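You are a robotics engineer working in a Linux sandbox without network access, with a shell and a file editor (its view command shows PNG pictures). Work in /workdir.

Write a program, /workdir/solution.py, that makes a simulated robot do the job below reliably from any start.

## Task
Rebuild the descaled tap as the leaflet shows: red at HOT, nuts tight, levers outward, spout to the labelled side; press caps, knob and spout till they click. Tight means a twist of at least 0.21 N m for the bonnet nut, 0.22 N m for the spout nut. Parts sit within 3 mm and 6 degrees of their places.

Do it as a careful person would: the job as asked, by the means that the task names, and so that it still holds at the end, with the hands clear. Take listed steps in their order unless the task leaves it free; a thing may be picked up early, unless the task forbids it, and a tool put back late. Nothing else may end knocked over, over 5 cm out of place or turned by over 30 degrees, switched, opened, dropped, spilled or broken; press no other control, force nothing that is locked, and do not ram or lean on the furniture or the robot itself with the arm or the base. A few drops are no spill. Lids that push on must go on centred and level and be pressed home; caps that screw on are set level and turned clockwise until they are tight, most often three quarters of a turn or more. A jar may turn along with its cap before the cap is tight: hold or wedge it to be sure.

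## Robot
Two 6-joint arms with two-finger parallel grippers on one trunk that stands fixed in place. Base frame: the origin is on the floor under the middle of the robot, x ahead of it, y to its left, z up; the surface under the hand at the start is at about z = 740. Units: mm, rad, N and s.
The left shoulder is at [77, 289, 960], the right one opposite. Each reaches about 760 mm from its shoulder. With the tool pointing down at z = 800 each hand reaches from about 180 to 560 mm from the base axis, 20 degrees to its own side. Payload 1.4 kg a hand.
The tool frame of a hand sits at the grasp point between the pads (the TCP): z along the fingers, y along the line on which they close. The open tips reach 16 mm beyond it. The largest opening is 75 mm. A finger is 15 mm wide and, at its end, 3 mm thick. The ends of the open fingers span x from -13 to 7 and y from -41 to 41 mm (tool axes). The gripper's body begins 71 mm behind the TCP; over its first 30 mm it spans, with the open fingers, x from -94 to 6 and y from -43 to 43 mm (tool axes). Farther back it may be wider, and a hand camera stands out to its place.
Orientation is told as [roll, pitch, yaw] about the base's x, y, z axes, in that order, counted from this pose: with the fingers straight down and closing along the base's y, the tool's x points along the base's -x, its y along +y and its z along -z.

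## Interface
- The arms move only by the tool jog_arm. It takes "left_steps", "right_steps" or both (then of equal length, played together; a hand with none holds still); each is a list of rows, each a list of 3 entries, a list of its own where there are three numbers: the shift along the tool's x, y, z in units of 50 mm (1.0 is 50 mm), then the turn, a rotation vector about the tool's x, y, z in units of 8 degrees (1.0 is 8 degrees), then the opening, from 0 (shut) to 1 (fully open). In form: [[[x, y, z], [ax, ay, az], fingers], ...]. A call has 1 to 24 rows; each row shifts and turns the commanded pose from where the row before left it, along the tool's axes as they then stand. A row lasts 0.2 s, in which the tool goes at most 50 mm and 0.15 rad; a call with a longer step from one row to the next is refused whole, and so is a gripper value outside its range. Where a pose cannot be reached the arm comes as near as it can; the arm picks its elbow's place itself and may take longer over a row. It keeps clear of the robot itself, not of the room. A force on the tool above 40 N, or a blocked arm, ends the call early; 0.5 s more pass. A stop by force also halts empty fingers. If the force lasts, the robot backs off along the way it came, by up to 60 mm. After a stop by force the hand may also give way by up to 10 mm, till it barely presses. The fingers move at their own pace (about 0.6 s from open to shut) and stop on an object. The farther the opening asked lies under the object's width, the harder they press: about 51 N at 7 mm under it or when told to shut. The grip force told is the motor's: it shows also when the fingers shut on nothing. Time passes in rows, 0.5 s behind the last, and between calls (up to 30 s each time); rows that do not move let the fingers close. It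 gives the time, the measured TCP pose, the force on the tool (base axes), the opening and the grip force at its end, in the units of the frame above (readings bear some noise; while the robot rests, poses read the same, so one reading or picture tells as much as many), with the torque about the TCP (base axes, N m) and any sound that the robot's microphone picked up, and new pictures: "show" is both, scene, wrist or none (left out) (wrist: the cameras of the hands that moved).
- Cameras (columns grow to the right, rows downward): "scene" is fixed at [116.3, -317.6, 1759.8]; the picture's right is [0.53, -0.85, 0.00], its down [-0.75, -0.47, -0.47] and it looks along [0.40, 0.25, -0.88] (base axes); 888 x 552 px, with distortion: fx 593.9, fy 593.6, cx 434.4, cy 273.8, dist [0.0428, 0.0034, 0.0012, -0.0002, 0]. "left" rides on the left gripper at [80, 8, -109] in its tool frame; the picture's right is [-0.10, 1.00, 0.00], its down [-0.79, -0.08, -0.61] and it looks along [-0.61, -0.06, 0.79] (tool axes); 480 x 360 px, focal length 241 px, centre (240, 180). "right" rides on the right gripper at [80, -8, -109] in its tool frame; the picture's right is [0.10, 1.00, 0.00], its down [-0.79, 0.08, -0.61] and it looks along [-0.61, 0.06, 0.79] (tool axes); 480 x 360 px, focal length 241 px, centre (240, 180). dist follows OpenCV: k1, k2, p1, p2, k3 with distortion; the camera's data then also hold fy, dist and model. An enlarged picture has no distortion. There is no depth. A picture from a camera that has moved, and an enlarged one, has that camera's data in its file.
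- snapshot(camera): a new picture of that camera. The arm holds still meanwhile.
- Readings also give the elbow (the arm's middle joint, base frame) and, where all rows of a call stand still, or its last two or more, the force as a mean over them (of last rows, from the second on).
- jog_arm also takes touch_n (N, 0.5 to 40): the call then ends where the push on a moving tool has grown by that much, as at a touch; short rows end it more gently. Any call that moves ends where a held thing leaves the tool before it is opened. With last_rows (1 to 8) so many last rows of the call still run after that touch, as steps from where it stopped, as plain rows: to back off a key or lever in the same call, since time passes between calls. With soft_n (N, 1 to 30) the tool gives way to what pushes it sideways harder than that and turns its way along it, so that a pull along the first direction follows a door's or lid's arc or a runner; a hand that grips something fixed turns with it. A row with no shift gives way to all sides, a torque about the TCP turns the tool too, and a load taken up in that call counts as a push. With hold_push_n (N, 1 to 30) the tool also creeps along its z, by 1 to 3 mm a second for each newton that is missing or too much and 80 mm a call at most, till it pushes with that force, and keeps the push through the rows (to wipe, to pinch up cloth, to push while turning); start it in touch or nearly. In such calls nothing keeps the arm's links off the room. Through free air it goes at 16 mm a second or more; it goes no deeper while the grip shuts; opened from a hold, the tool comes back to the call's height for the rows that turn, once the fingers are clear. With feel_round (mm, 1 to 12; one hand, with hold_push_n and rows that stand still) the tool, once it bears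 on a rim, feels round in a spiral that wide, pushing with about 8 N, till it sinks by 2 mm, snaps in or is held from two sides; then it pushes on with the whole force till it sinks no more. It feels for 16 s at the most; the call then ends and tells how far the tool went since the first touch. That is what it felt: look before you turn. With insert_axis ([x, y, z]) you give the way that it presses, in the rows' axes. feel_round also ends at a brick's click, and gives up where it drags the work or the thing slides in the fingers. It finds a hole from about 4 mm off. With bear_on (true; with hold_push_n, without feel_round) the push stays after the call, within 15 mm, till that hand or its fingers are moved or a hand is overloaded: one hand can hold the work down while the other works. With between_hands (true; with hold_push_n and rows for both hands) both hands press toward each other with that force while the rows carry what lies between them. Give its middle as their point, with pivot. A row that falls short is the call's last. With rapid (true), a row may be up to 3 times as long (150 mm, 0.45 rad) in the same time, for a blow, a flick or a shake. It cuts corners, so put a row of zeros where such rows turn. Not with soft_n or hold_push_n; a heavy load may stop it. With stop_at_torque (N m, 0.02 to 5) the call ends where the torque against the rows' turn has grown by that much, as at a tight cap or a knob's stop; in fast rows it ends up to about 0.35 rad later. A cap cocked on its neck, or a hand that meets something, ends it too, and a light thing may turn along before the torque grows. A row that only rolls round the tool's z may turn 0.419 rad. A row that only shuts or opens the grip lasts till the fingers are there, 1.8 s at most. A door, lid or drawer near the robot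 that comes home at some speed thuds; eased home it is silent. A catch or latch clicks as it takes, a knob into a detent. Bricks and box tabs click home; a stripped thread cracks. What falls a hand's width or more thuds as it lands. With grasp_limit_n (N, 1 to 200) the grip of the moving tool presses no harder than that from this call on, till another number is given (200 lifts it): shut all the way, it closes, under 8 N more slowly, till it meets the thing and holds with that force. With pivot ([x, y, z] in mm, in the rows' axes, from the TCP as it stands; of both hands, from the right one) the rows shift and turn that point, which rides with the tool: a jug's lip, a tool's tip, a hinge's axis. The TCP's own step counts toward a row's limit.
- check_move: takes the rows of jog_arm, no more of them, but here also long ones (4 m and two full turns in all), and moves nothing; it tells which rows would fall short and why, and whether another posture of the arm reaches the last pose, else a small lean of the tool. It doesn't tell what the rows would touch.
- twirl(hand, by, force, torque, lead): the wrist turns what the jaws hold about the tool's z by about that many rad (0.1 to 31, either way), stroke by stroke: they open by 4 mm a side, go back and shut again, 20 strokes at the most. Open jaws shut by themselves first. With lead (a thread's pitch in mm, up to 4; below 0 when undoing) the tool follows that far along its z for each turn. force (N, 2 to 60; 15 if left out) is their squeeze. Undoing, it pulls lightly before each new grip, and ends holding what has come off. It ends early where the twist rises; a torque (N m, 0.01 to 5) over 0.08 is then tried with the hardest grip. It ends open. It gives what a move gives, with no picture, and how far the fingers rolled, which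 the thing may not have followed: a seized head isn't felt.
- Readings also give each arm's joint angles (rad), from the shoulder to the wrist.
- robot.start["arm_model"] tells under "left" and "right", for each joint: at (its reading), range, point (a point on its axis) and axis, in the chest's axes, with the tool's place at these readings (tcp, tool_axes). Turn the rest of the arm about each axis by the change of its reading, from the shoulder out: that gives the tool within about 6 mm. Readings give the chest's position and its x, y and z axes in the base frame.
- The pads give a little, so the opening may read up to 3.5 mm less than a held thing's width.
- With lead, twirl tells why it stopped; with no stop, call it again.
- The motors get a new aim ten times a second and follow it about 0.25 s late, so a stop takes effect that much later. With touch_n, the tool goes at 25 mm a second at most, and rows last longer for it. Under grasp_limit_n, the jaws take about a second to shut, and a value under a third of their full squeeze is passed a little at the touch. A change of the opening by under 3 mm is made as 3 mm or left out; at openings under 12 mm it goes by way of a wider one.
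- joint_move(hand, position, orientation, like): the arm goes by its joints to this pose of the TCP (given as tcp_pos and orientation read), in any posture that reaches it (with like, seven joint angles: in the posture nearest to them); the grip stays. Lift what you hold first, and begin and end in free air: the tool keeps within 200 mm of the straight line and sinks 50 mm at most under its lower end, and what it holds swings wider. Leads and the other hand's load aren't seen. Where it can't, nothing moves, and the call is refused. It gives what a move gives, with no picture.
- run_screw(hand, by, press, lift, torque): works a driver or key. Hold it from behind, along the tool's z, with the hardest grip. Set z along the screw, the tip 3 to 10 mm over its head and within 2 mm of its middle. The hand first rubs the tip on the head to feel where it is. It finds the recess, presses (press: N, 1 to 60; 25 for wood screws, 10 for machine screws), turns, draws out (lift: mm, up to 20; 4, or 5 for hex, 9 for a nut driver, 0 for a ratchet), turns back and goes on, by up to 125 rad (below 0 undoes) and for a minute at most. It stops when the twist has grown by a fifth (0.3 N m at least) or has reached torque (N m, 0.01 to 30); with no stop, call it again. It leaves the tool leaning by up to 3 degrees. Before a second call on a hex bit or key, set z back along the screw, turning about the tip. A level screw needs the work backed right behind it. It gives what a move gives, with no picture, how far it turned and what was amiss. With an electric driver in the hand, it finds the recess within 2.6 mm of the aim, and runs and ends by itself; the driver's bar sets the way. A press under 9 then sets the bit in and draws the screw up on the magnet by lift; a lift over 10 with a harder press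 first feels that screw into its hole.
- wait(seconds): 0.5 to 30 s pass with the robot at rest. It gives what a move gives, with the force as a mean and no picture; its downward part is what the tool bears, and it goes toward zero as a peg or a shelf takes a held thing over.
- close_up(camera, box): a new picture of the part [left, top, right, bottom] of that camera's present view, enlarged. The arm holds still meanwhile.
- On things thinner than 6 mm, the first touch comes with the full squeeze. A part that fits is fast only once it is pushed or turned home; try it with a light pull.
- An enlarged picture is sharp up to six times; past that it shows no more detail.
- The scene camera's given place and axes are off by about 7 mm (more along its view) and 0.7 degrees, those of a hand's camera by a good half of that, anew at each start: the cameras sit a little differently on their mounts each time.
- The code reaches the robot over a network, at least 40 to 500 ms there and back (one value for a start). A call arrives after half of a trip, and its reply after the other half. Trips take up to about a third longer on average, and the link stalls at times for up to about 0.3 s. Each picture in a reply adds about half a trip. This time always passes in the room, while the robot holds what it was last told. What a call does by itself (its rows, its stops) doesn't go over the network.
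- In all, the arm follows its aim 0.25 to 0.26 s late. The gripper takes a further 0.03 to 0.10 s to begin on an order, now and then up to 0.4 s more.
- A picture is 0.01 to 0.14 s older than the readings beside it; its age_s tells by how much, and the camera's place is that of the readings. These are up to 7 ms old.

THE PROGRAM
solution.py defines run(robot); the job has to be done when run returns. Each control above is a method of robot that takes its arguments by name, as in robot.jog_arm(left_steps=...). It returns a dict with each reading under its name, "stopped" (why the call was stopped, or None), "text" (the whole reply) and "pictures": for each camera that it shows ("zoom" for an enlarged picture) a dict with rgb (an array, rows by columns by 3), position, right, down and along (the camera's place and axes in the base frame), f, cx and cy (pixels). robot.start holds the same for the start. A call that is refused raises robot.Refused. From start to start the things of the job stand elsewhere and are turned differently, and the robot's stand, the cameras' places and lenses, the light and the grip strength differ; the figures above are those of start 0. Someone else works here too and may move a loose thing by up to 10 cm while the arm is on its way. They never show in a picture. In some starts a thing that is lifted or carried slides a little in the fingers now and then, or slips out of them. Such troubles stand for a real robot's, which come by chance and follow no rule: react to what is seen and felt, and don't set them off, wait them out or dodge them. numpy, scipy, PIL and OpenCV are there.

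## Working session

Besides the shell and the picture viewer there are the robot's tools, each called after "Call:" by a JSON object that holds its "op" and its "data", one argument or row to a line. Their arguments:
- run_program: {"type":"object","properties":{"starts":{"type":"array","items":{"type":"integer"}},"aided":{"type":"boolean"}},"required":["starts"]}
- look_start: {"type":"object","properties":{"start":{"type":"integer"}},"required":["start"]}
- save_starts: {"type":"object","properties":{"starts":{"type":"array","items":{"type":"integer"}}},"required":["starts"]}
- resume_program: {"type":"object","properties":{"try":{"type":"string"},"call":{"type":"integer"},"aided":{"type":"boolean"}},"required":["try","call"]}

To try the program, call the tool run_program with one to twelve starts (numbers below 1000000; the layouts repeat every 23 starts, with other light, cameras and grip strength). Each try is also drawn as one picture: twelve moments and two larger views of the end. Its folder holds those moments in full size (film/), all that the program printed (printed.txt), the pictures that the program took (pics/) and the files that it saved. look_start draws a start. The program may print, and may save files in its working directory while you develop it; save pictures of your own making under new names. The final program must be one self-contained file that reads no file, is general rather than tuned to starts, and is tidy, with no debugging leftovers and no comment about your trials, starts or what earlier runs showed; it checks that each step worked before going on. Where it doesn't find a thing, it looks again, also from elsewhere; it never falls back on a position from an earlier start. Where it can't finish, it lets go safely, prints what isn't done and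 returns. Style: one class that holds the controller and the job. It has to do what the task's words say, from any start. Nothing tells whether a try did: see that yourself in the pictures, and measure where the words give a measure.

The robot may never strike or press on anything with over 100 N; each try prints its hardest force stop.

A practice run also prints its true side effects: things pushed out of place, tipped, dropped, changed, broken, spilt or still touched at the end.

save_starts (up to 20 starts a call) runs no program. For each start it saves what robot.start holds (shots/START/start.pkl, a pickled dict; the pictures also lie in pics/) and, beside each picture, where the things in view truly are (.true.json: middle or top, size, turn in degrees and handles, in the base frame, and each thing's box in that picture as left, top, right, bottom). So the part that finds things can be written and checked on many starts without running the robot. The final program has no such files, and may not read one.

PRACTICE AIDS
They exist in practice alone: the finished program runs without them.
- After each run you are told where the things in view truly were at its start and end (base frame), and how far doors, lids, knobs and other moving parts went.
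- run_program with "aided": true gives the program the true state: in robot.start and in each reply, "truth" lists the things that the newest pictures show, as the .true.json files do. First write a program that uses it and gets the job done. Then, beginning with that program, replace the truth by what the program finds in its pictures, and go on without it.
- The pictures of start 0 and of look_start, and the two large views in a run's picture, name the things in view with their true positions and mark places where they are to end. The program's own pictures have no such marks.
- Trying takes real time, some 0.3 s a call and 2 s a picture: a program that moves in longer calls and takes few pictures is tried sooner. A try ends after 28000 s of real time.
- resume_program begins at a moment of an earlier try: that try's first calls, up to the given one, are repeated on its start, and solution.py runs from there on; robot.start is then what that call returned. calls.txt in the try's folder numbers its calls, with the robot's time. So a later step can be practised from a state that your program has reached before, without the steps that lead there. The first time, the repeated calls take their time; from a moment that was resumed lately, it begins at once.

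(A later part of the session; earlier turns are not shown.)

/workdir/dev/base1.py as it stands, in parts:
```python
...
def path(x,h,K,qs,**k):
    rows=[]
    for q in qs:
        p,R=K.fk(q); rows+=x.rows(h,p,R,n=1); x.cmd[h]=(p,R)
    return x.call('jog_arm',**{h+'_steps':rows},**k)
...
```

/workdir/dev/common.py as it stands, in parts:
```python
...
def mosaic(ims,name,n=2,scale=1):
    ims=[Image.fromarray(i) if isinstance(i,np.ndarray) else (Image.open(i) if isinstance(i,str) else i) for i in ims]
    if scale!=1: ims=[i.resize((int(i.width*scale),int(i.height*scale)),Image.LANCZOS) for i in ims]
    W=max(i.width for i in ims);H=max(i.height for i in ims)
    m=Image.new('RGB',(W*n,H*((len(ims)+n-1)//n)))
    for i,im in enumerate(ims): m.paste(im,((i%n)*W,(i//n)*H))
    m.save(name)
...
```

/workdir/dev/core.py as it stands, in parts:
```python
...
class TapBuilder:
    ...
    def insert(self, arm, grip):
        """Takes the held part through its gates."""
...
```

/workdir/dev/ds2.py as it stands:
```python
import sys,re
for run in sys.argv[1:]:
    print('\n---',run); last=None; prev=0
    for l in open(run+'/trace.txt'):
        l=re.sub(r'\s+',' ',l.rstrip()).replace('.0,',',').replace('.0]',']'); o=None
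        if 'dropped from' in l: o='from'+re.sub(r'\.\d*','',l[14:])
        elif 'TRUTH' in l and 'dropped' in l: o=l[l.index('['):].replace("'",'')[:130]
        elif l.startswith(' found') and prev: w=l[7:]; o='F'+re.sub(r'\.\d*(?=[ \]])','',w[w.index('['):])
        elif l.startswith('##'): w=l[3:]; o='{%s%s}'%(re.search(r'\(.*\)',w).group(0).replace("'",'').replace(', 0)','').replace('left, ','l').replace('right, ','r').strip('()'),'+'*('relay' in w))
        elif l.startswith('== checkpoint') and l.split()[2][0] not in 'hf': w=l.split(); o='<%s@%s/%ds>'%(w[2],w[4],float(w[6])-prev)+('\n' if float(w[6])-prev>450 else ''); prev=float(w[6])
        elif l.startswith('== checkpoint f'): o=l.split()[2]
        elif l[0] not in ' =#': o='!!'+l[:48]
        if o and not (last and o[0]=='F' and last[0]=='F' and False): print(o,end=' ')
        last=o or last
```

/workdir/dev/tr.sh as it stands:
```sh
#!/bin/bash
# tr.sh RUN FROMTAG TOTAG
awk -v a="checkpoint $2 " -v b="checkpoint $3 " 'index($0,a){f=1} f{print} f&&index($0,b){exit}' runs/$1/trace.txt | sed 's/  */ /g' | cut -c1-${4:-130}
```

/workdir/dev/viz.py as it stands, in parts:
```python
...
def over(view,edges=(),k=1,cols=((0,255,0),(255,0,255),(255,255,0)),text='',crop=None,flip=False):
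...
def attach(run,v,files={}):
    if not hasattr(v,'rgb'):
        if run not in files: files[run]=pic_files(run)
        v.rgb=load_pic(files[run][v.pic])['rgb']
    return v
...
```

```bash
cd /workdir; python3 dev/ds2.py runs/053_start{0,4,8} | cut -c1-900
```

```text
--- runs/053_start0
<cal@102/321s> {l32} <0@156/100s> {r38} <1@202/86s> {r20} <2@250/83s> {r14} <3@346/159s> {r26} <4@383/80s> {r44} <5@417/79s> {l32} <6@467/84s> {l50} from[575 257 214] [(blue cartridge, [582, 264, 805], -90, 0)] !!cartridge: DROP f481 F[592 255 790] 0 0 1.24 {l50} !!cartridge: it is not where it was f621 F[602 63 749] 102 -12 1.23 !!cartridge: no grip reaches it f687 !!cartridge: no grip reaches it f690 !!cartridge: no grip reaches it f693 !!cartridge: no grip reaches it f696 !!cartridge: no grip reaches it f699 !!FAILED ('cartridge', 'blue', -1) the cartridge c <7@699/862s>
 {l38+} {r26} from[380 -41 127] [] !!bonnet nut: DROP f739 F[ 364 -128 746 ] 180 178 1.80 {l236+} {r326+} {r26} <8@942/638s>
 {l20+} {r14} !!bonnet nut: it does not get tight f1337 !!bonnet nut: it cannot be found f1681 !!bonnet nut: it cannot be found f2027 F[ 721 -234 757 ] 90 80 1.27 !!bonnet nut: it cannot be found f2556 !!bonnet nut: it cannot be found f2876 !!bonnet nut: it cannot be found f3195 !!bonnet nut: it cannot be found f3513 !!FAILED ('bonnet nut', None, -1) the bonnet nut c <9@3513/9200s>
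 {r20} <10@3658/341s> {r26} <11@3721/104s> {r14} from[ 477 -434 134] [] !!bell: DROP f3737 F[ 693 -325 764] 90 88 1.48 {r56, -1+} !!bell: it is not where it was f3772 F[ 708 -328 765] 90 86 1.55 {r56, -1+} !!bell: it is not where it was f3786 F[ 791 -305 762] 90 90 1.53 !!bell: no grip reaches it f3794 !!bell: no grip reaches it f3797 !!bell: no grip reaches it f3800 !!bell: no grip reaches it f3803 !!FAILED ('bell', None, -1) the bell could not be  <12@3803/360s> {r20, 5} !!lever: it is not on its post f3844 F[ 427 -377 744] 0 27 1.54 {r32, 5} !!lever: it is not on its post f3927 F[ 351 -350 745] 0 -28 1.46 {r26, 4} !!lever: it is not on its post f4022 F[ 591 -289 746] 0 -167 1.59 {r20, 5} !!lever: it is not on its post f4075 F[ 389 -227 744 ] 0 12 1.59 {r26, 4} !!lever: it is not on its post f4135 {r38, 4} !!lever: it is not on its post f4388 F[ 491 -314 745 ] 0 29 1.60 F[ 465 -325 744
 {r26} <14@4514/85s> {r26} <15@4614/181s> {r14} !!cap: it is not on its post f4674 F[ 759 -283 749] 90 -93 1.26 !!cap: no grip reaches it f4750 !!cap: no grip reaches it f4753 !!cap: no grip reaches it f4756 !!cap: no grip reaches it f4759 !!cap: no grip reaches it f4762 !!cap: no grip reaches it f4765 !!FAILED ('cap', 'blue', -1) the cap could not be  <16@4774/490s>
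 {l50} from[578 143 226] [] !!rod: DROP f4791 F[ 733 -306 744] 90 -92 1.50 F[ 735 -303 743] 90 -91 1.58 F[ 733 -303 745 ] 90 -91 1.47 F[ 733 -304 744 ] 90 -91 1.61 F[ 735 -304 743] 90 -91 1.59 !!rod: no grip reaches it f4917 !!rod: no grip reaches it f4920 !!rod: no grip reaches it f4923 !!rod: no grip reaches it f4926 !!rod: no grip reaches it f4929 !!rod: no grip reaches it f4932 !!FAILED ('rod', None, 0) the rod could not be fit <17@4941/493s>
 {r26} !!knob: the rod cannot be seen f4965 !!knob: the rod cannot be seen f4974 {r32} !!knob: a pose is out of reach f5008 !!knob: a pose is out of reach f5017 {r38} !!knob: a pose is out of reach f5050 !!knob: a pose is out of reach f5059 {r44} !!knob: a pose is out of reach f5092 !!FAILED ('knob', None, 0) the knob could not be f <18@5111/352s> {l68, 4} <19@5208/182s> !!The tap is rebuilt. 
--- runs/053_start4
<cal@103/308s> {r20} <0@156/85s> {r38} <1@190/60s> {r20} <2@228/62s> {r14} <3@322/143s> {r20} <4@365/87s> {r26} <5@419/101s> {l26} <6@538/182s> {l50} from[558 229 215] [(blue cartridge, [597, 187, 787], 136, 105)] !!cartridge: DROP f562 !!cartridge: it cannot be found f815 !!cartridge: it cannot be found f1065 !!cartridge: it cannot be found f1318 !!cartridge: it cannot be found f1568 F[590 63 749] 102 -12 1.21 !!cartridge: no grip reaches it f1637 !!cartridge: no grip reaches it f1640 !!FAILED ('cartridge', 'blue', -1) the cartridge c <7@1640/4147s>
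 {l14+} {r26} <8@1854/467s>
 {l38+} {r14} from[387 32 161] [(blue cartridge, [597, 187, 787], 136, 105), (bonnet nut, [435, 2, 747], 166, 180)] !!bonnet nut: DROP f1901 F[429 -3 747] 180 166 1.72 {l236+} {r326+} {r14} <9@2122/624s>
 {r14} <10@2283/340s> {r26} <11@2363/120s> {r14} from[ 468 -375 154] [(blue cartridge, [597, 187, 787], 136, 105)] !!bell: DROP f2382 F[ 780 -120 761] 90 -78 1.33 !!bell: no grip reaches it f2448 !!bell: no grip reaches it f2451 !!bell: no grip reaches it f2454 !!bell: no grip reaches it f2457 !!bell: no grip reaches it f2460 !!bell: no grip reaches it f2463 !!FAILED ('bell', None, -1) the bell could not be  <12@2463/530s>
 {r32, 5} !!lever: it is not on its post f2506 F[ 405 -269 744] 0 -16 1.50 {r38, 5} !!lever: it is not on its post f2581 F[ 523 -366 747] 0 143 1.56 {r14, 6} !!lever: it is not on its post f2665 F[ 417 -237 746] 0 -43 1.34 {r14, 5} !!lever: it is not on its post f2812 {r20, 4} !!lever: it is not on its post f3068 F[ 482 -259 744] 0 -48 1.60 {r38, 5} !!lever: it is not on its post f3316 F[ 555 -329 746 ] 0 74 1.67 {r14+} {r20, 4} !!lever: it is not on its post f3597 !!FAILED ('lever', None, -1) the lever could not b <13@3597/2821s>
 F[ 496 -266 746 ] 0 -56 1.50 {r26, 1} !!lever: the fingers missed it f3664 {r26, 2} !!lever: the arm stopped: stopped in row 5 (right  f3718 F[593 21 744] 0 22 1.66 F[586 27 744] 0 23 1.65 !!lever: no grip reaches it f3742 !!lever: no grip reaches it f3745 !!lever: no grip reaches it f3748 !!lever: no grip reaches it f3751 !!lever: no grip reaches it f3754 !!FAILED ('lever', None, 1) the lever could not be <14@3754/402s> {r26} <15@3805/92s> {r14} !!cap: it is not where it was f3808 F[ 532 -418 746] 0 0 1.65 {r14} !!cap: it is not on its post f4111 F[311 -33 749] 90 -5 1.23 {r116+} !!cap: the arm stopped: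 it fell short f4258 {r146+} !!cap: the arm stopped: it fell short f4263 {l80+} !!cap: it is not where it was f4273 !!cap: it cannot be found f4699 F[311 -30 749] 90 -5 1.26 {r116+} !!cap: it is not where it was f4892 !!FAILED ('cap', 'blue', -1) the cap could not be  <16@4892/3047s>
 {l44} from[576 157 183] [(tap lever, [615, 40, 746], 22, 180), (blue cartridge, [595, 193, 787], 163, 106), (tap lever, [505, -325, 746], 166, 180), (lift !!rod: DROP f4914 F[ 770 -170 744 ] 90 -78 1.29 !!rod: no grip reaches it f4987 !!rod: no grip reaches it f4990 !!rod: no grip reaches it f4993 !!rod: no grip reaches it f4996 !!rod: no grip reaches it f4999 !!rod: no grip reaches it f5002 !!FAILED ('rod', None, 0) the rod could not be fit <17@5002/331s> {r38} !!knob: the rod cannot be seen f5026 !!knob: the rod cannot be seen f5035 {r26} !!knob: a pose is out of reach f5068 !!knob: a pose is out of reach f5077 {r32} !!knob: the rod cannot be seen f5119 !!knob: the rod cannot be seen f5128 {r20} !!knob: a pose is out of reach f5161 !!FAILED ('knob', None, 0) the knob could not be f <18@5173/324s> {l71, 7} <19@5264/162s> !!The tap is rebuilt. 
--- runs/053_start8
<cal@100/273s> {r20} <0@149/67s> {r38} <1@198/68s> {r14} <2@235/50s> {r14} <3@323/113s> {r26} <4@362/69s> {l14+} {r14} <5@425/115s> {l32} from[567 212 216] [(red cartridge, [636, 201, 749], 174, 102)] !!cartridge: DROP f446 F[624 202 748] 102 90 1.45 F[623 204 751] 102 90 1.40 F[623 203 749] 102 91 1.53 F[623 204 750 ] 102 91 1.43 F[623 205 751 ] 102 90 1.43 F[623 201 751] 102 90 1.43 F[623 204 751] 102 90 1.41 !!cartridge: no grip reaches it f829 F[623 204 749] 102 90 1.45 F[625 204 749] 102 90 1.41 F[624 204 751] 102 90 1.41 F[625 204 748] 102 90 1.46 F[622 204 750] 102 90 1.48 F[622 204 750] 102 91 1.50 !!cartridge: no grip reaches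 it f1088 F[622 204 750] 102 90 1.47 F[624 202 749] 102 90 1.45 F[624 203 749] 102 90 1.42 F[625 204 749] 102 90 1.43 F[624 205 749] 102 90 1.42 F[625 204 749] 102 90 1.44 !!cartridge: no grip reaches it f1454 F[624 204 750 ] 102 90 1.46 F[624 204 749] 102 9
 {l50} <7@2432/113s> {r44} !!bonnet nut: it does not get tight f2848 {r32} !!bonnet nut: it is not where it was f2862 F[608 11 755] 90 -61 1.81 {l32+} {r26} <8@3071/1528s>
 F[609 15 745] 0 6 1.84 !!bonnet nut: no grip reaches it f3087 !!bonnet nut: no grip reaches it f3090 !!bonnet nut: no grip reaches it f3093 !!bonnet nut: no grip reaches it f3096 !!bonnet nut: no grip reaches it f3099 !!bonnet nut: no grip reaches it f3102 !!bonnet nut: no grip reaches it f3105 !!FAILED ('bonnet nut', None, -1) the bonnet nut c <9@3105/123s> {r20} from[ 475 -447 168] [(red cartridge, [636, 201, 749], 174, 102)] !!spout nut: DROP f3128 F[ 717 -285 757] 90 79 1.38 F[ 717 -283 755] 90 -100 1.34 F[ 713 -282 757] 90 -100 1.31 F[ 714 -282 758] 90 80 1.30 F[ 714 -282 756] 90 -100 1.30 F[ 715 -282 756 ] 90 -100 1.33 F[ 715 -282 758] 90 80 1.27 !!spout nut: no grip reaches it f3585 F[ 714 -282 757 ] 90 -100 1.33 F[ 716 -282 756] 90 -100 1.36 F[ 750 -155 758] 90 -93 1.34 !!spout nut: no grip reaches it f3782 !!spout nut: no grip reaches it f3785 !!spout nut: no grip reaches it f3
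 {r26} <11@3863/111s> {r14} <12@3931/86s> {r38, 4} !!lever: it does not go on f4117 !!lever: it does not go on f4280 !!lever: a pose is out of reach f4285 <13@4433/624s>
 {r20, 5+} {r32, 1} !!lever: it is not on its post f4528 F[407 175 741] 0 -56 1.61 {l20, 1+} {r26} !!lever: it is not on its post f4662 F[438 173 743] 0 11 1.53 {r38, 4+} {r26} !!lever: it is not on its post f4795 F[453 115 743] 0 16 1.61 {r44} !!lever: the fingers missed it f4846 F[387 134 742] 0 12 1.60 {r32, 1} !!lever: it is not on its post f4918 F[485 47 744] 0 31 1.64 !!lever: no grip reaches it f4938 !!lever: no grip reaches it f4941 !!FAILED ('lever', None, 1) the lever could not be <14@4950/1134s>
 {r26} from[ 533 -368 146] [(red cartridge, [636, 201, 749], 174, 102), (tap lever, [515, 63, 746], 29, 180), (red index cap, [542, -395, 746], 137, 180)] !!cap: DROP f4967 F[ 548 -397 747] 180 -180 1.80 {r236+} {r326+} !!cap: it is not where it was f5007 F[ 383 -150 746] 180 -180 1.79 {l236+} {r326+} {r26} <15@5189/480s>
 {r26} <16@5288/143s> {l50} <17@5351/77s> {r26} from[ 548 -430 162] [(red cartridge, [636, 201, 749], 174, 102), (tap lever, [515, 63, 746], 29, 180)] !!knob: DROP f5369 F[ 549 -438 747] 0 0 1.66 {r26} <18@5466/181s> {r71, 13} !!spout: a pose is out of reach f5583 !!spout: a pose is out of reach f5600 !!spout: a pose is out of reach f5617 !!spout: a pose is out of reach f5634 !!spout: a pose is out of reach f5651 !!spout: a pose is out of reach f5668 !!spout: a pose is out of reach f5685 !!FAILED ('spout', None, 0) the spout could not be <19@5692/424s> !!The tap is rebuilt. 
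```

```bash
cd /workdir; dev/tr.sh 053_start3 2 3; cat dev/nv.py; python3 - <<'E'
import pickle
L=pickle.load(open('runs/053_start3/log.pkl','rb')); last=None
for c in L['log'][236:400]:
    tr=c['reply'].get('truth') or []; tr=tr['things'] if isinstance(tr,dict) else tr
    for t in tr:
        if t['name']=='spout seal':
            s=(t['centre'],t['tilt'])
            if s!=last: print(c['n'],s,end='; ')
            last=s
E
```

```text
== checkpoint 2 call 235 t 495.9
## seal right tipped 0 ('right', 14, 0) yaw 42 22 call 235
 take 1 [370.82 -15.8 740.53] [ 3.01 -3.29 42.49 0.75 -0.6 0.24]
 take 0.35 [370.57 -15.21 741.28] [ 0.99 -1.72 14.21 -0.07 -0.04 -0.06]
 take 0.07 [369.89 -14.99 740.97] [ 2.56 1.41 3.12 0.52 -0.39 -0.16]
 settled [-0.17 0.66 0.59 0.43 0.53 -0.36]
 width 15.6 4.9
 held cam [-0.97 0.18 0.4 ] grip change [ 1.68 1. -0.48 0.59 -0.6 -0. ] [0.95]
 line_up 80 h 15.1 [ -0.13 -2.22 -11.13 -0.7 1.27 0.01]
 held cam [-0.32 -1.87 -1.05] grip change [ 0.44 0.24 1.52 1.59 -1.53 -0. ] [0.95]
 line_up 80 h 5.1 [-0.57 0.8 -0. -0.87 1.71 0.11]
 held cam [-0.13 -1.75 -0.51] grip change [ 0.04 0.06 -0.12 0.08 -0.22 0. ] [0.97]
 line_up 80 h 5.5 [-0.25 0.21 -0. -0.7 1.27 0.35]
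 dip lead 27 left 8.2 [-1.9 -1.1 0.6]
 dip lead 35 left 5.2 [-0.2 -1.5 3.6]
 dip lead 40 left 5.0 [-1.8 -0.8 4. ]
 dip lead 45 left 4.6 [-5.7 -2.3 4.2]
 dip lead 50 left 4.6 [ 0.1 -1.7 5.6]
== checkpoint h277 call 277 t 573.4
 placed [ 1.89 0.54 19.45 0.43 -1.39 23.47] [0.55 0.54 0.52 0.56 0.56 0.3 0.3 0.39]
 placed [ 0.18 -0.33 -3.02 0.6 -3. -0.01] [0.47 0.68 0.63 0.63 0.53 0.51 0.38 0.36 0.28 0.34 0.3 0.28 0.3 0.25 0.19 0.16 0.19 0.23
== checkpoint 3 call 284 t 583.8
from viz import *
import sys
L=pickle.load(open(sys.argv[1]+'/log.pkl','rb')); N=L['out']['notes']
if len(sys.argv)>2 and sys.argv[2][0]=='n':
    lo,hi=map(int,sys.argv[2][1:].split(':')); sys.argv[2]=','.join(str(n['k']) for n in N if lo<=n['n']<=hi and ('r' in sys.argv[3:] or n['tag']!='register'))
if len(sys.argv)==2: print(' '.join('%d:%s/%s/%.2f'%(n['k'],n['tag'][0],n['name'][:4],n['share']) for n in N)); sys.exit()
ks=[]
for a in sys.argv[2].split(','):
    ks+=list(range(int(a.split(':')[0]),int(a.split(':')[1]))) if ':' in a else [int(a)]
for k in ks: attach(sys.argv[1],N[k]['view'])
plain='p' in sys.argv[3:]; sc=[float(x) for x in sys.argv[3:] if x[0] in '01']; sc=sc[0] if sc else .8
ims=[over(N[k]['view'],[] if plain else [N[k]['edges']],k=sc*480/N[k]['view'].rgb.shape[1],flip=N[k]['view'].rgb.shape[1]!=888,text='%d n%d %s %s %.2f'%(N[k]['k'],N[k]['n'],N[k]['tag'],N[k]['name'],N[k]['share'])) for k in ks]
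mosaic(ims,'m1.png',max(1,int(1560/(480*sc))))
237 ([360.0, -12.0, 745.0], 0); 249 ([359.0, -10.0, 745.0], 0); 250 ([359.0, -10.0, 784.0], 0); 251 ([522.0, -97.0, 843.0], 1); 252 ([522.0, -97.0, 842.0], 1); 253 ([521.0, -97.0, 841.0], 1); 254 ([521.0, -97.0, 840.0], 0); 257 ([523.0, -97.0, 833.0], 1); 258 ([521.0, -103.0, 825.0], 1); 259 ([521.0, -101.0, 827.0], 1); 260 ([521.0, -100.0, 828.0], 1); 261 ([523.0, -100.0, 831.0], 1); 262 ([522.0, -100.0, 831.0], 1); 268 ([519.0, -101.0, 826.0], 1); 269 ([518.0, -101.0, 825.0], 0); 273 ([518.0, -101.0, 825.0], 2); 274 ([513.0, -104.0, 819.0], 58); 275 ([513.0, -104.0, 819.0], 56); 
```

```bash
cd /workdir; python3 - <<'E'
import pickle
L=pickle.load(open('runs/053_start3/log.pkl','rb')); N=[n for n in L['out']['notes'] if 255<=n['n']<=284]
print([(n['k'],n['n'],n['tag'][0],round(n['share'],2)) for n in N if n['tag']=='register' or n['share']>0.62])
E
python3 - <<'E'
import sys; sys.path.insert(0,'/workdir/dev')
from viz import *
r='runs/053_start3'; L=pickle.load(open(r+'/log.pkl','rb')); N=[n for n in L['out']['notes'] if 265<=n['n']<=284 and n['tag']=='match']
best={}
for n in N:
    key=n['view'].n
    if key not in best or n['share']>best[key]['share']: best[key]=n
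ims=[over(attach(r,n['view']),[n['edges'][::2]],1,flip=True,text='n%d %.2f'%(k,n['share'])) for k,n in best.items()]
mosaic(ims,'m1.png',3)
E
```

```text
[(92, 255, 'r', 0.83), (93, 256, 'r', 0.94), (94, 256, 'm', 0.95), (95, 256, 'm', 0.95), (96, 263, 'r', 0.8), (97, 264, 'r', 0.9), (98, 264, 'm', 0.95), (99, 264, 'm', 0.95), (100, 266, 'r', 0.84), (101, 267, 'r', 0.9), (102, 267, 'm', 0.97), (103, 267, 'm', 0.97), (104, 278, 'r', 0.8), (105, 279, 'r', 0.92), (122, 283, 'r', 0.92), (123, 284, 'r', 0.89), (126, 284, 'm', 0.68), (127, 284, 'm', 0.68), (128, 284, 'm', 0.63), (129, 284, 'm', 0.63), (130, 284, 'm', 0.63), (131, 284, 'm', 0.63)]
```

View /workdir/m1.png

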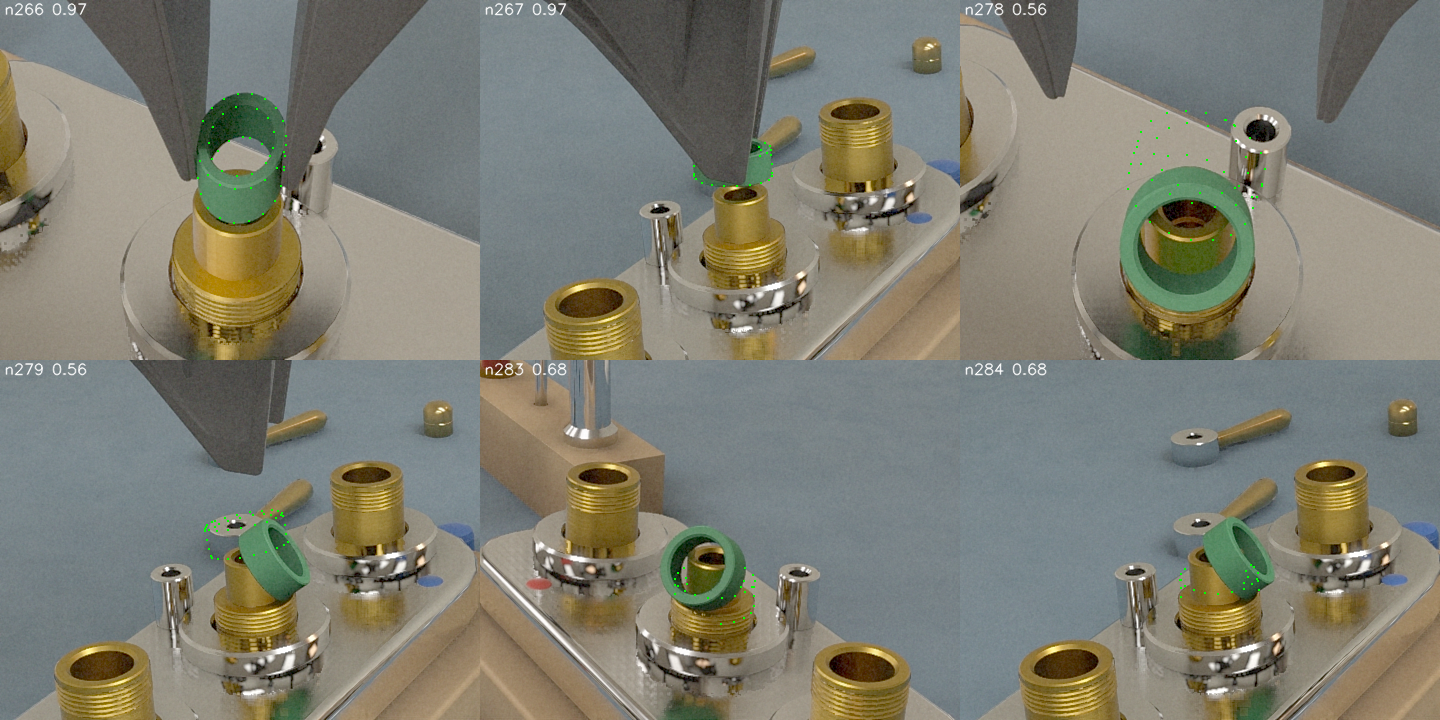

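```bash
cd /workdir && wc -l src/*.py && cat src/a_head.py src/b_solids.py src/b_tap.py
```

```text
   119 src/a_head.py
   323 src/b_solids.py
    24 src/b_tap.py
    44 src/b_uparts.py
    61 src/b_vkinds.py
    46 src/c_const.py
   247 src/m_motion.py
    97 src/n_see.py
   224 src/p_plan.py
   210 src/p_survey.py
   479 src/q_handle.py
    55 src/q_screw.py
    73 src/q_swing.py
   183 src/r_job.py
     4 src/z_run.py
  2189 total
"""Rebuilds the basin tap, part by part, in the order of its leaflet.

Lengths are in mm, angles in rad.  Poses are 4 x 4 matrices.  A small motion is six numbers: a shift, then a rotation
vector about a given point.
"""
import re
from contextlib import suppress
from itertools import product
from types import SimpleNamespace as Record

import cv2
import numpy as np
from scipy.optimize import least_squares
from scipy.spatial import cKDTree
from scipy.spatial.transform import Rotation

DEG = np.pi / 180
AHEAD, LEFT, UP = np.eye(3)
FINGERS_DOWN = np.diag([-1.0, 1.0, -1.0])
UNTURNED = np.zeros((1, 3))
TIPPED = np.vstack([UNTURNED] + [[np.cos(a), np.sin(a), 0] for a in np.arange(6) * np.pi / 3]) * 9 * DEG
JOINTS = [0, 1, 3, 4, 5, 6]
FINGERTIP, PAD = np.array([7.0, 0.0, 16.0]), np.array([0.5, 0.0, 12.0])
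TIP_CORNERS, HEEL = np.array([FINGERTIP, [-6, 0, 16]]), np.array([[-94, 50, -64], [-94, -50, -64]])
CAMERA_BODY, CAMERA_RADIUS = np.array([87.0, 0.0, -118.0]), 30.0
SPARE = 16.0


# ---------------------------------------------------------------------------------------------------------------- poses

def turn(vector):
    return cv2.Rodrigues(np.array(vector, float))[0]


def frame(position=(0, 0, 0), rotation=np.eye(3)):
    pose = np.eye(4)
    pose[:3, :3], pose[:3, 3] = rotation, position
    return pose


def inverse(pose):
    return frame(-pose[:3, :3].T @ pose[:3, 3], pose[:3, :3].T)


def apply(pose, points):
    return np.asarray(points, float) @ pose[:3, :3].T + pose[:3, 3]


def shifted(pose, by):
    return frame(pose[:3, 3] + by, pose[:3, :3])


def shifts(*ranges):
    """All shifts on a grid, as poses.  Each range is an array of vectors."""
    vectors = np.zeros((1, 3))
    for steps in ranges:
        vectors = (vectors[:, None] + steps).reshape(-1, 3)
    poses = np.tile(np.eye(4), (len(vectors), 1, 1))
    poses[:, :3, 3] = vectors
    return poses


def both_ways(direction, reach, step):
    return np.outer(np.arange(-int(reach / step), int(reach / step) + 1) * step, direction)


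def motion(step, pivot):
    rotation = turn(step[3:])
    return frame(pivot + step[:3] - rotation @ pivot, rotation)


def difference(start, end):
    return np.r_[end[:3, 3] - start[:3, 3], cv2.Rodrigues(end[:3, :3] @ start[:3, :3].T)[0][:, 0]]


def leaning(tilt, yaw):
    """The tool's orientation with the fingers leaning by tilt from straight down toward the heading yaw."""
    return turn([0, 0, yaw]) @ turn([0, -tilt, 0]) @ FINGERS_DOWN


def spin(angle, point=np.zeros(3)):
    """A turn about the vertical through a point."""
    return motion(np.array([0, 0, 0, 0, 0, angle]), point)


def lean_of(pose):
    return float(np.arccos(np.clip(pose[2, 2], -1, 1)))


def resting(place, yaw=0.0, tipped=0, height=0.0):
    """The pose of a thing over a place, with its top tipped by so many degrees toward the heading yaw."""
    return frame(place + height * UP, turn(yaw * UP) @ turn(tipped * DEG * LEFT))


def tipping(pose):
    """By how many degrees a thing at rest is tipped, in steps of six."""
    return 6 * round(lean_of(pose) / (6 * DEG)) if lean_of(pose) > 45 * DEG else 0


def bearing(vector):
    return float(np.arctan2(vector[1], vector[0]))


def wrap(angle, period=2 * np.pi):
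    return (angle + period / 2) % period - period / 2


def unit(vectors):
    return vectors / np.maximum(np.linalg.norm(vectors, axis=-1, keepdims=True), 1e-9)


def best_first(entries):
    """Sorts entries by the score that each begins with."""
    return sorted(entries, key=lambda entry: -entry[0])


def norm(vector):
    return float(np.linalg.norm(vector))


# --------------------------------------------------------------------------------------------------------------- solids
# A solid tells which of its edges may show from an eye point (as points and tangents), and which points lie inside it.

def segment(start, end, spacing=2.0):
    start, end = np.array(start, float), np.array(end, float)
    count = int(np.clip(norm(end - start) / spacing, 2, 30))
    points = start + (np.arange(count)[:, None] + 0.5) / count * (end - start)
    return np.hstack([points, np.tile(unit(end - start), (count, 1))])


def circle(radius, z):
    count = int(np.clip(3 * radius, 20, 56))
    angles = (np.arange(count) + 0.5) * 2 * np.pi / count
    c, s = np.cos(angles), np.sin(angles)
    return np.column_stack([radius * c, radius * s, np.full(count, z), -s, c, np.zeros(count)])


def thinned(points):
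    return points[np.unique(np.round(points / 4), axis=0, return_index=True)[1]]


def lathe(profile, pose=np.eye(4), sides=0, rims=None, bends=()):
    """A body of revolution.  The (r, z) profile runs up the outside; with sides, its widest part is a prism.  Of its
    corners, the rims always show as edges and the bends only as outline."""
    profile = np.array(profile, float)
    widest, low, high = profile[:, 0].max(), profile[:, 1].min(), profile[:, 1].max()
    section = np.zeros((int(10 * (high - low)) + 5, int(10 * widest) + 5), np.uint8)
    cv2.fillPoly(section, [np.round(10 * (profile - [0, low]) + [0, 2]).astype(np.int32)], 1)
    section = cv2.erode(section, np.ones((3, 3), np.uint8)) > 0
    angles = (np.arange(sides + 1) + 0.5) * 2 * np.pi / max(sides, 1)
    corners = np.column_stack([np.cos(angles), np.sin(angles)]) * widest / np.cos(np.pi / max(sides, 3))
    fixed = [np.zeros((0, 6))]
    for r, z in profile if rims is None else profile[rims]:
        if sides and r == widest:
            fixed += [segment([*a, z], [*b, z]) for a, b in zip(corners, corners[1:])]
        elif r > 0:
            fixed.append(circle(r, z))
    walls = [(a, b) for a, b in zip(profile, profile[1:]) if b[1] - a[1] > 2]

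    def edges(eye):
        found = list(fixed)
        for i in bends:
            ring = circle(*profile[i])
            ray = eye - ring[:, :3]
            outward = (ray[:, :2] * ring[:, :2]).sum(1) / profile[i, 0]
            below, above = (dz * outward - dr * ray[:, 2] for dr, dz in np.diff(profile[i - 1:i + 2], axis=0))
            found.append(ring[below * above < 0])
        for (r0, z0), (r1, z1) in walls:
            if sides and r0 == r1 == widest:
                found += [segment([*a, z0], [*a, z1]) for a in corners[1:]]
                continue
            cosine = (r0 + (r1 - r0) / (z1 - z0) * (eye[2] - z0)) / max(np.hypot(*eye[:2]), 1e-6)
            for sign in (1, -1) if abs(cosine) < 0.95 else ():
                angle = np.arctan2(eye[1], eye[0]) + sign * np.arccos(cosine)
                way = np.array([np.cos(angle), np.sin(angle)])
                found.append(segment([*(r0 * way), z0], [*(r1 * way), z1], 1.5))
        return np.vstack(found)

    def inside(p):
        r = np.hypot(p[..., 0], p[..., 1])
        if sides:
            flat = r * np.cos(wrap(np.arctan2(p[..., 1], p[..., 0]), 2 * np.pi / sides))
            r = np.maximum(flat, np.minimum(r, widest - 1))
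        return section[np.clip(10 * (p[..., 2] - low) + 2.5, 0, len(section) - 1).astype(int),
                       np.minimum(10 * r + 0.5, section.shape[1] - 1).astype(int)]

    reach = 1.16 * widest
    levels = np.vstack([np.linspace(a, b, int(norm(b - a) / 6) + 2) for a, b in zip(profile, profile[1:])])
    skin = np.vstack([circle(r * (reach / widest if sides else 1), z)[::2, :3] for r, z in levels])
    return Record(pose=pose, edges=edges, inside=inside, skin=thinned(skin), low=np.array([-reach, -reach, low]),
                  high=np.array([reach, reach, high]))


def rod(start, end, radius):
    """A cylinder of which only the flanks show."""
    way = np.array(end, float) - start
    rotation = Rotation.align_vectors([way], [UP])[0].as_matrix()
    return lathe([(0, 0), (radius, 0), (radius, norm(way)), (0, norm(way))], frame(start, rotation), rims=[])


def block(low, high, lines=()):
    """A box that hides what is behind it, and shows the given lines."""
    low, high = np.array(low, float), np.array(high, float)
    fixed = np.vstack([np.zeros((0, 6))] + [segment(a, b, 4) for a, b in lines])
    x, y = np.meshgrid(*(np.linspace(a, b, int((b - a) / 9) + 2) for a, b in zip(low[:2], high[:2])))
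    skin = np.column_stack([x.ravel(), y.ravel(), np.full(x.size, high[2])])
    return Record(pose=np.eye(4), edges=lambda eye: fixed, skin=skin, low=low, high=high,
                  inside=lambda p: ((p > low + 0.1) & (p < high - 0.1)).all(-1))


def board(x, y, z, rounding):
    """A board with rounded edges that lies on the table."""
    half, middle = np.array([x, y, z / 2]) - rounding, np.array([0, 0, z / 2])
    solids = []
    for along, first, second in np.eye(3), np.eye(3)[[1, 2, 0]], np.eye(3)[[2, 0, 1]]:
        solids.append(block(middle - half - rounding * along, middle + half + rounding * along))
        for corner in first + second, first - second, second - first, -first - second:
            solids.append(rod(middle + half * (corner - along), middle + half * (corner + along), rounding))
    return solids


def squashed(solid, ratio):
    """A rubber ring that is pinched to a ratio of its width along y."""
    scale = np.array([1, ratio, 1])
    return Record(pose=solid.pose, edges=lambda eye: solid.edges(eye / scale) * np.tile(scale, 2), skin=solid.skin * scale,
                  inside=lambda p: solid.inside(p / scale), low=solid.low * scale, high=solid.high * scale)


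def skin(body):
    return np.vstack([apply(body.pose @ solid.pose, solid.skin) for solid in body.solids])


def finger_thickness(z):
    return np.interp(z, [-62, -15, 14], [27, 8, 2.3])


def fingers(width):
    """The gripper at an opening, in the tool's frame."""
    def inside(p):
        x, y, z = p[..., 0], np.abs(p[..., 1]) - width / 2, p[..., 2]
        return (x < 8) & (x > 0.925 * (z - 14) - 7.5) & (z < 15.5) & (y > 0.2) & (y < finger_thickness(z) + 1.5)

    half = max(46, width / 2 + 32)
    return [Record(pose=np.eye(4), inside=inside, low=np.array([-80, low, -64]), high=np.array([8, low + 30, 16]))
            for low in (width / 2, -width / 2 - 30)] + [block([-94, -half, -100], [14, half, -64])]


def gripper_gap(points, narrow, wide):
    """How near points in the tool's frame come to the hand, while its opening goes from narrow to wide."""
    def outside(*excess):
        excess = np.array(excess)
        return (np.linalg.norm(np.maximum(excess, 0), axis=0) + np.minimum(excess.max(0), 0)).min(initial=200)

    x, y, z = points[:, 0], np.abs(points[:, 1]), points[:, 2]
    return min(outside(np.maximum(x - 7, 0.73 * (0.925 * (z - 16) - 6 - x)), np.maximum(z - 16, -71 - z),
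                       np.maximum(narrow / 2 - y, y - wide / 2 - finger_thickness(z))),
               outside(np.maximum(x - 8, -94 - x), y - max(48, wide / 2 + 30), np.maximum(z + 64, -105 - z)),
               outside(np.hypot(x + 44, y) - 52, np.maximum(z + 100, -280 - z)),
               outside(np.maximum(x - 80, -x), y - 20, np.abs(z + 122) - 18),
               outside(np.linalg.norm(points - CAMERA_BODY, axis=1) - CAMERA_RADIUS))


def fingertips(width):
    """The outline of the fingertips as the hand's camera sees it, in the tool's frame."""
    edges = []
    for side in (1, -1):
        for start, end, spacing in (((6, 0, 14.2), (-5, 0, 14.2), 1), ((-7, 0, 13.1), (-26.4, 0, -7.8), 2),
                                    ((7, 2.5, 13.2), (7, 7.8, -13.8), 2), ((7, 0.3, 14.2), (7, 2, 14.2), 0.2)):
            edges.append(segment(*((np.array(p) + [0, width / 2, 0]) * [1, side, 1] for p in (start, end)), spacing))
    return np.vstack(edges)


def hidden(points, eye, bodies):
    """Which points the bodies hide from the eye."""
    result = np.zeros(len(points), bool)
    for body in bodies:
        for solid in body.solids:
            local = inverse(body.pose @ solid.pose)
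            start = apply(local, points)
            ray = apply(local, eye) - start
            ray[np.abs(ray) < 1e-9] = 1e-9
            a, b = (solid.low - start) / ray, (solid.high - start) / ray
            near, far = np.maximum(np.minimum(a, b).max(1), 0), np.minimum(np.maximum(a, b).min(1), 1)
            hit = np.flatnonzero((near < far) & ~result)
            if len(hit):
                steps = near[hit, None] + (far - near)[hit, None] * np.linspace(0.02, 0.98, 32)
                result[hit] = solid.inside(start[hit, None] + ray[hit, None] * steps[..., None]).any(1)
    return result


# ------------------------------------------------------------------------------------------------------------- pictures

def project(view, points):
    local = (points - view.pose[:3, 3]) @ view.pose[:3, :3]
    return local[..., :2] / np.maximum(local[..., 2:], 1) * view.f + view.centre


def in_picture(view, pixels, margin=3):
    return ((pixels > margin) & (pixels < np.array(view.image.shape[1::-1]) - 1 - margin)).all(-1)


def pixels_per_mm(view, point):
    return view.f / max((point - view.pose[:3, 3]) @ view.pose[:3, 2], 1)


def normals(view, edges):
    along = project(view, edges[:, :3] + 0.1 * edges[:, 3:]) - project(view, edges[:, :3])
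    return unit(along[:, ::-1] * [1, -1])


def move_edges(pose, edges):
    return np.hstack([apply(pose, edges[:, :3]), edges[:, 3:] @ pose[:3, :3].T])


def outline(view, bodies, others=(), margin=3):
    """The edges of the bodies that show in a view, when the other bodies stand there too."""
    eye, edges = view.pose[:3, 3], []
    for body in bodies:
        for solid in body.solids:
            pose = body.pose @ solid.pose
            edges.append(move_edges(pose, solid.edges(apply(inverse(pose), eye))))
    edges = np.vstack(edges)
    edges = edges[in_picture(view, project(view, edges[:, :3]), margin)]
    return edges[~hidden(edges[:, :3], eye, [*bodies, *others])]


def edge_maps(view, blur):
    """How much each pixel looks like an edge, for eight directions of its normal."""
    blur = max(1.0, round(2 * blur) / 2)
    if blur not in view.maps:
        gx, gy = (cv2.Sobel(view.image, cv2.CV_32F, *way) / 8 for way in ((1, 0), (0, 1)))
        across = [np.linalg.norm(gx * np.cos(a) + gy * np.sin(a), axis=2) for a in np.arange(8, dtype='f') * np.pi / 8]
        maps = [np.maximum(across[i] - 1.5 * across[(i + 4) % 8] - view.noise, 0) for i in range(8)]
        view.maps[blur] = np.stack([cv2.GaussianBlur(m / (m + 3), (0, 0), blur) for m in maps]) * np.hypot(1, blur / 1.5)
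        view.maps[blur][:, [0, -1]] = view.maps[blur][:, :, [0, -1]] = 0
    return view.maps[blur]


def rate(view, edges, motions, blur):
    """How well the edges match the picture after each of the motions."""
    maps = edge_maps(view, blur)
    normal = normals(view, edges)
    direction = np.round(np.arctan2(normal[:, 1], normal[:, 0]) / np.pi * 8).astype(int) % 8
    moved = edges[:, :3] @ motions[:, :3, :3].transpose(0, 2, 1) + motions[:, None, :3, 3]
    pixels = np.clip(project(view, moved) + 0.5, 0, [maps.shape[2] - 1, maps.shape[1] - 1]).astype(int)
    return maps[direction, pixels[..., 1], pixels[..., 0]].mean(1)


def colour_at(view, points):
    """The logarithm of the colour that most of these points have in a view."""
    pixels = project(view, points)
    pixels = np.round(pixels[in_picture(view, pixels)]).astype(int)
    return np.log(np.median(view.rgb[pixels[:, 1], pixels[:, 0]], axis=0) + 3) if len(pixels) else np.zeros(3)


def warmth(view, points):
    red, _, blue = colour_at(view, points)
    return red - blue


def tint(view, body, others):
    """The colour of a body against that of what it rests on."""
    points, eye = skin(body), view.pose[:3, 3]
    low, high = points.min(0), points.max(0)
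    around = circle((high - low)[:2].max() * 0.58 + 7, low[2])[:, :3] + (low + high) / 2 * [1, 1, 0]
    return colour_at(view, points[~hidden(points, eye, [body, *others])]) - colour_at(view, around)


def nearest_edges(view, pixels, normal, reach):
    """Looks along each normal for a strong edge close by.  Returns the offsets and strengths."""
    offsets = np.arange(-reach - 1, reach + 1.01, 0.5)
    profile = 0
    for aside in (-1.5, 0, 1.5):
        at = (pixels[:, None] + normal[:, None] * offsets[:, None] + aside * normal[:, None, ::-1] * [1, -1]).astype('f')
        profile = profile + cv2.remap(view.image, at[..., 0], at[..., 1], cv2.INTER_CUBIC, borderMode=cv2.BORDER_REPLICATE)
    slope = np.linalg.norm(profile[:, 2:] - profile[:, :-2], axis=2) / 3
    before, middle, after, offsets = slope[:, :-2], slope[:, 1:-1], slope[:, 2:], offsets[2:-2]
    merit = (middle >= before) & (middle > after) & (middle > 0.6 + 1.7 * view.noise)
    merit = merit * np.sqrt(middle) * np.exp(-0.5 * (offsets / (0.6 * reach)) ** 2)
    best = np.arange(len(pixels)), merit.argmax(1)
    a, b, c = before[best], middle[best], after[best]
    return offsets[best[1]] + 0.25 * (a - c) / np.minimum(a - 2 * b + c, -1e-6), b * (merit[best] > 0)


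def align(sights, pivot, spread, reaches, start=np.eye(4)):
    """Finds the rigid motion that lays edges onto their pictures.  sights are (view, edges); spread is how far each of
    the six numbers of the motion may be expected to go.  Returns the motion, its information and the matched share."""
    prior, moved, share = np.diag(1 / np.square(spread)), start, 0.0
    information = prior
    sights = [(view, edges) for view, edges in sights if len(edges)]
    for reach in reaches if sights else ():
        matches = []
        for view, edges in sights:
            now = move_edges(moved, edges)
            pixels, normal = project(view, now[:, :3]), normals(view, now)
            offset, strength = nearest_edges(view, pixels, normal, reach * view.grain)
            matches.append((view, edges[:, :3], normal, pixels + normal * offset[:, None], strength / (strength + 3)))
        for _ in range(4):
            step = difference(frame(pivot), moved @ frame(pivot))
            information, pull, hits = prior.copy(), -prior @ step, []
            for view, points, normal, seen, trust in matches:
                points = apply(moved, points)
                pixels, depth = project(view, points), (points - view.pose[:3, 3]) @ view.pose[:3, 2]
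                error = ((seen - pixels) * normal).sum(1) / view.grain
                slope = np.column_stack([normal * view.f, -((pixels - view.centre) * normal).sum(1)])
                slope = slope @ view.pose[:3, :3].T / (depth[:, None] * view.grain)
                jacobian = np.hstack([slope, np.cross(points - apply(moved, pivot), slope)])
                weight = trust / (1 + (3.5 * error / reach) ** 2) / (0.5 * reach) ** 2
                information += jacobian.T @ (jacobian * weight[:, None])
                pull += jacobian.T @ (weight * error)
                hits.append((np.abs(error) < 0.8) & (trust > 0))
            moved = motion(np.linalg.solve(information, pull), apply(moved, pivot)) @ moved
            share = float(np.concatenate(hits).mean())
    return moved, information, share


def search(views, body, grid, turns, blur, others=()):
    """Tries a body at each of the turns and shifts.  Returns the mean score of the best pose, and that pose.  Poses are
    ranked by what their edges score beyond chance, so that hiding edges neither helps nor hurts."""
    best = -np.inf, -1.0, body.pose
    for vector in turns:
        trial = Record(pose=frame(body.pose[:3, 3], turn(vector) @ body.pose[:3, :3]), solids=body.solids)
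        sights = [(view, outline(view, [trial], others, -60)[::2]) for view in views]
        count = sum(len(edges) for _, edges in sights)
        total = sum(rate(view, edges, grid, blur) * len(edges) for view, edges in sights if len(edges))
        if count and total.max() - 0.25 * count > best[0]:
            best = total.max() - 0.25 * count, total.max() / count, grid[total.argmax()] @ trial.pose
    return best[1:]


def refine(views, body, pivot, spread, others=()):
    """Fits a body's pose to the views.  Returns the share of its edges that then show where they should."""
    for reaches in (4, 3), (2.5, 2, 1.5):
        sights = [(view, outline(view, [body], others)) for view in views]
        moved, _, share = align(sights, apply(body.pose, pivot), spread, reaches)
        body.pose = moved @ body.pose
    return share


def level_grid(reach, step):
    return shifts(both_ways(AHEAD, reach, step), both_ways(LEFT, reach, step))


# --------------------------------------------------------------------------------------------------------------- models
# The tap's frame stands on the table under the middle post, with -x toward the labels.

SIDE_POST = 76.0
GUIDE = 33.0


def tap_solids():
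    solids = board(58, 130, 30.3, 2.5) + [block([-42, -95, 30], [42, 95, 49.5])]
    for side in (1, -1):
        corners = [(-58.1, side * y, z) for y, z in ((56, 9.7), (96, 9.7), (96, 23.7), (56, 23.7), (56, 9.7))]
        solids += [block([0, 0, 0], [1, 1, 1], zip(corners, corners[1:])),
                   lathe([(0, 49), (4.2, 49), (4.2, 50), (0, 50)], frame([-32, side * 61, 0]), rims=[2]),
                   lathe([(0, 50), (12.8, 50), (12.8, 79.6), (12.6, 80), (9.9, 80), (8.7, 78.9), (8.7, 58), (0, 58)],
                         frame([0, side * SIDE_POST, 0]), rims=[3, 5])]
    return solids + [
        lathe([(0, 50), (12.8, 50), (12.8, 66), (8.8, 66), (8.8, 79.3), (8.3, 80), (6, 80), (5.05, 79), (5.05, 58), (0, 58)],
              rims=[2, 4, 7]),
        lathe([(0, 50), (6.75, 50), (6.75, 68), (4, 68), (3.15, 67.2), (3.15, 50)], frame([GUIDE, 0, 0]), rims=[2, 4])]


def rack_solids():
    return board(22, 110, 38, 1)
```

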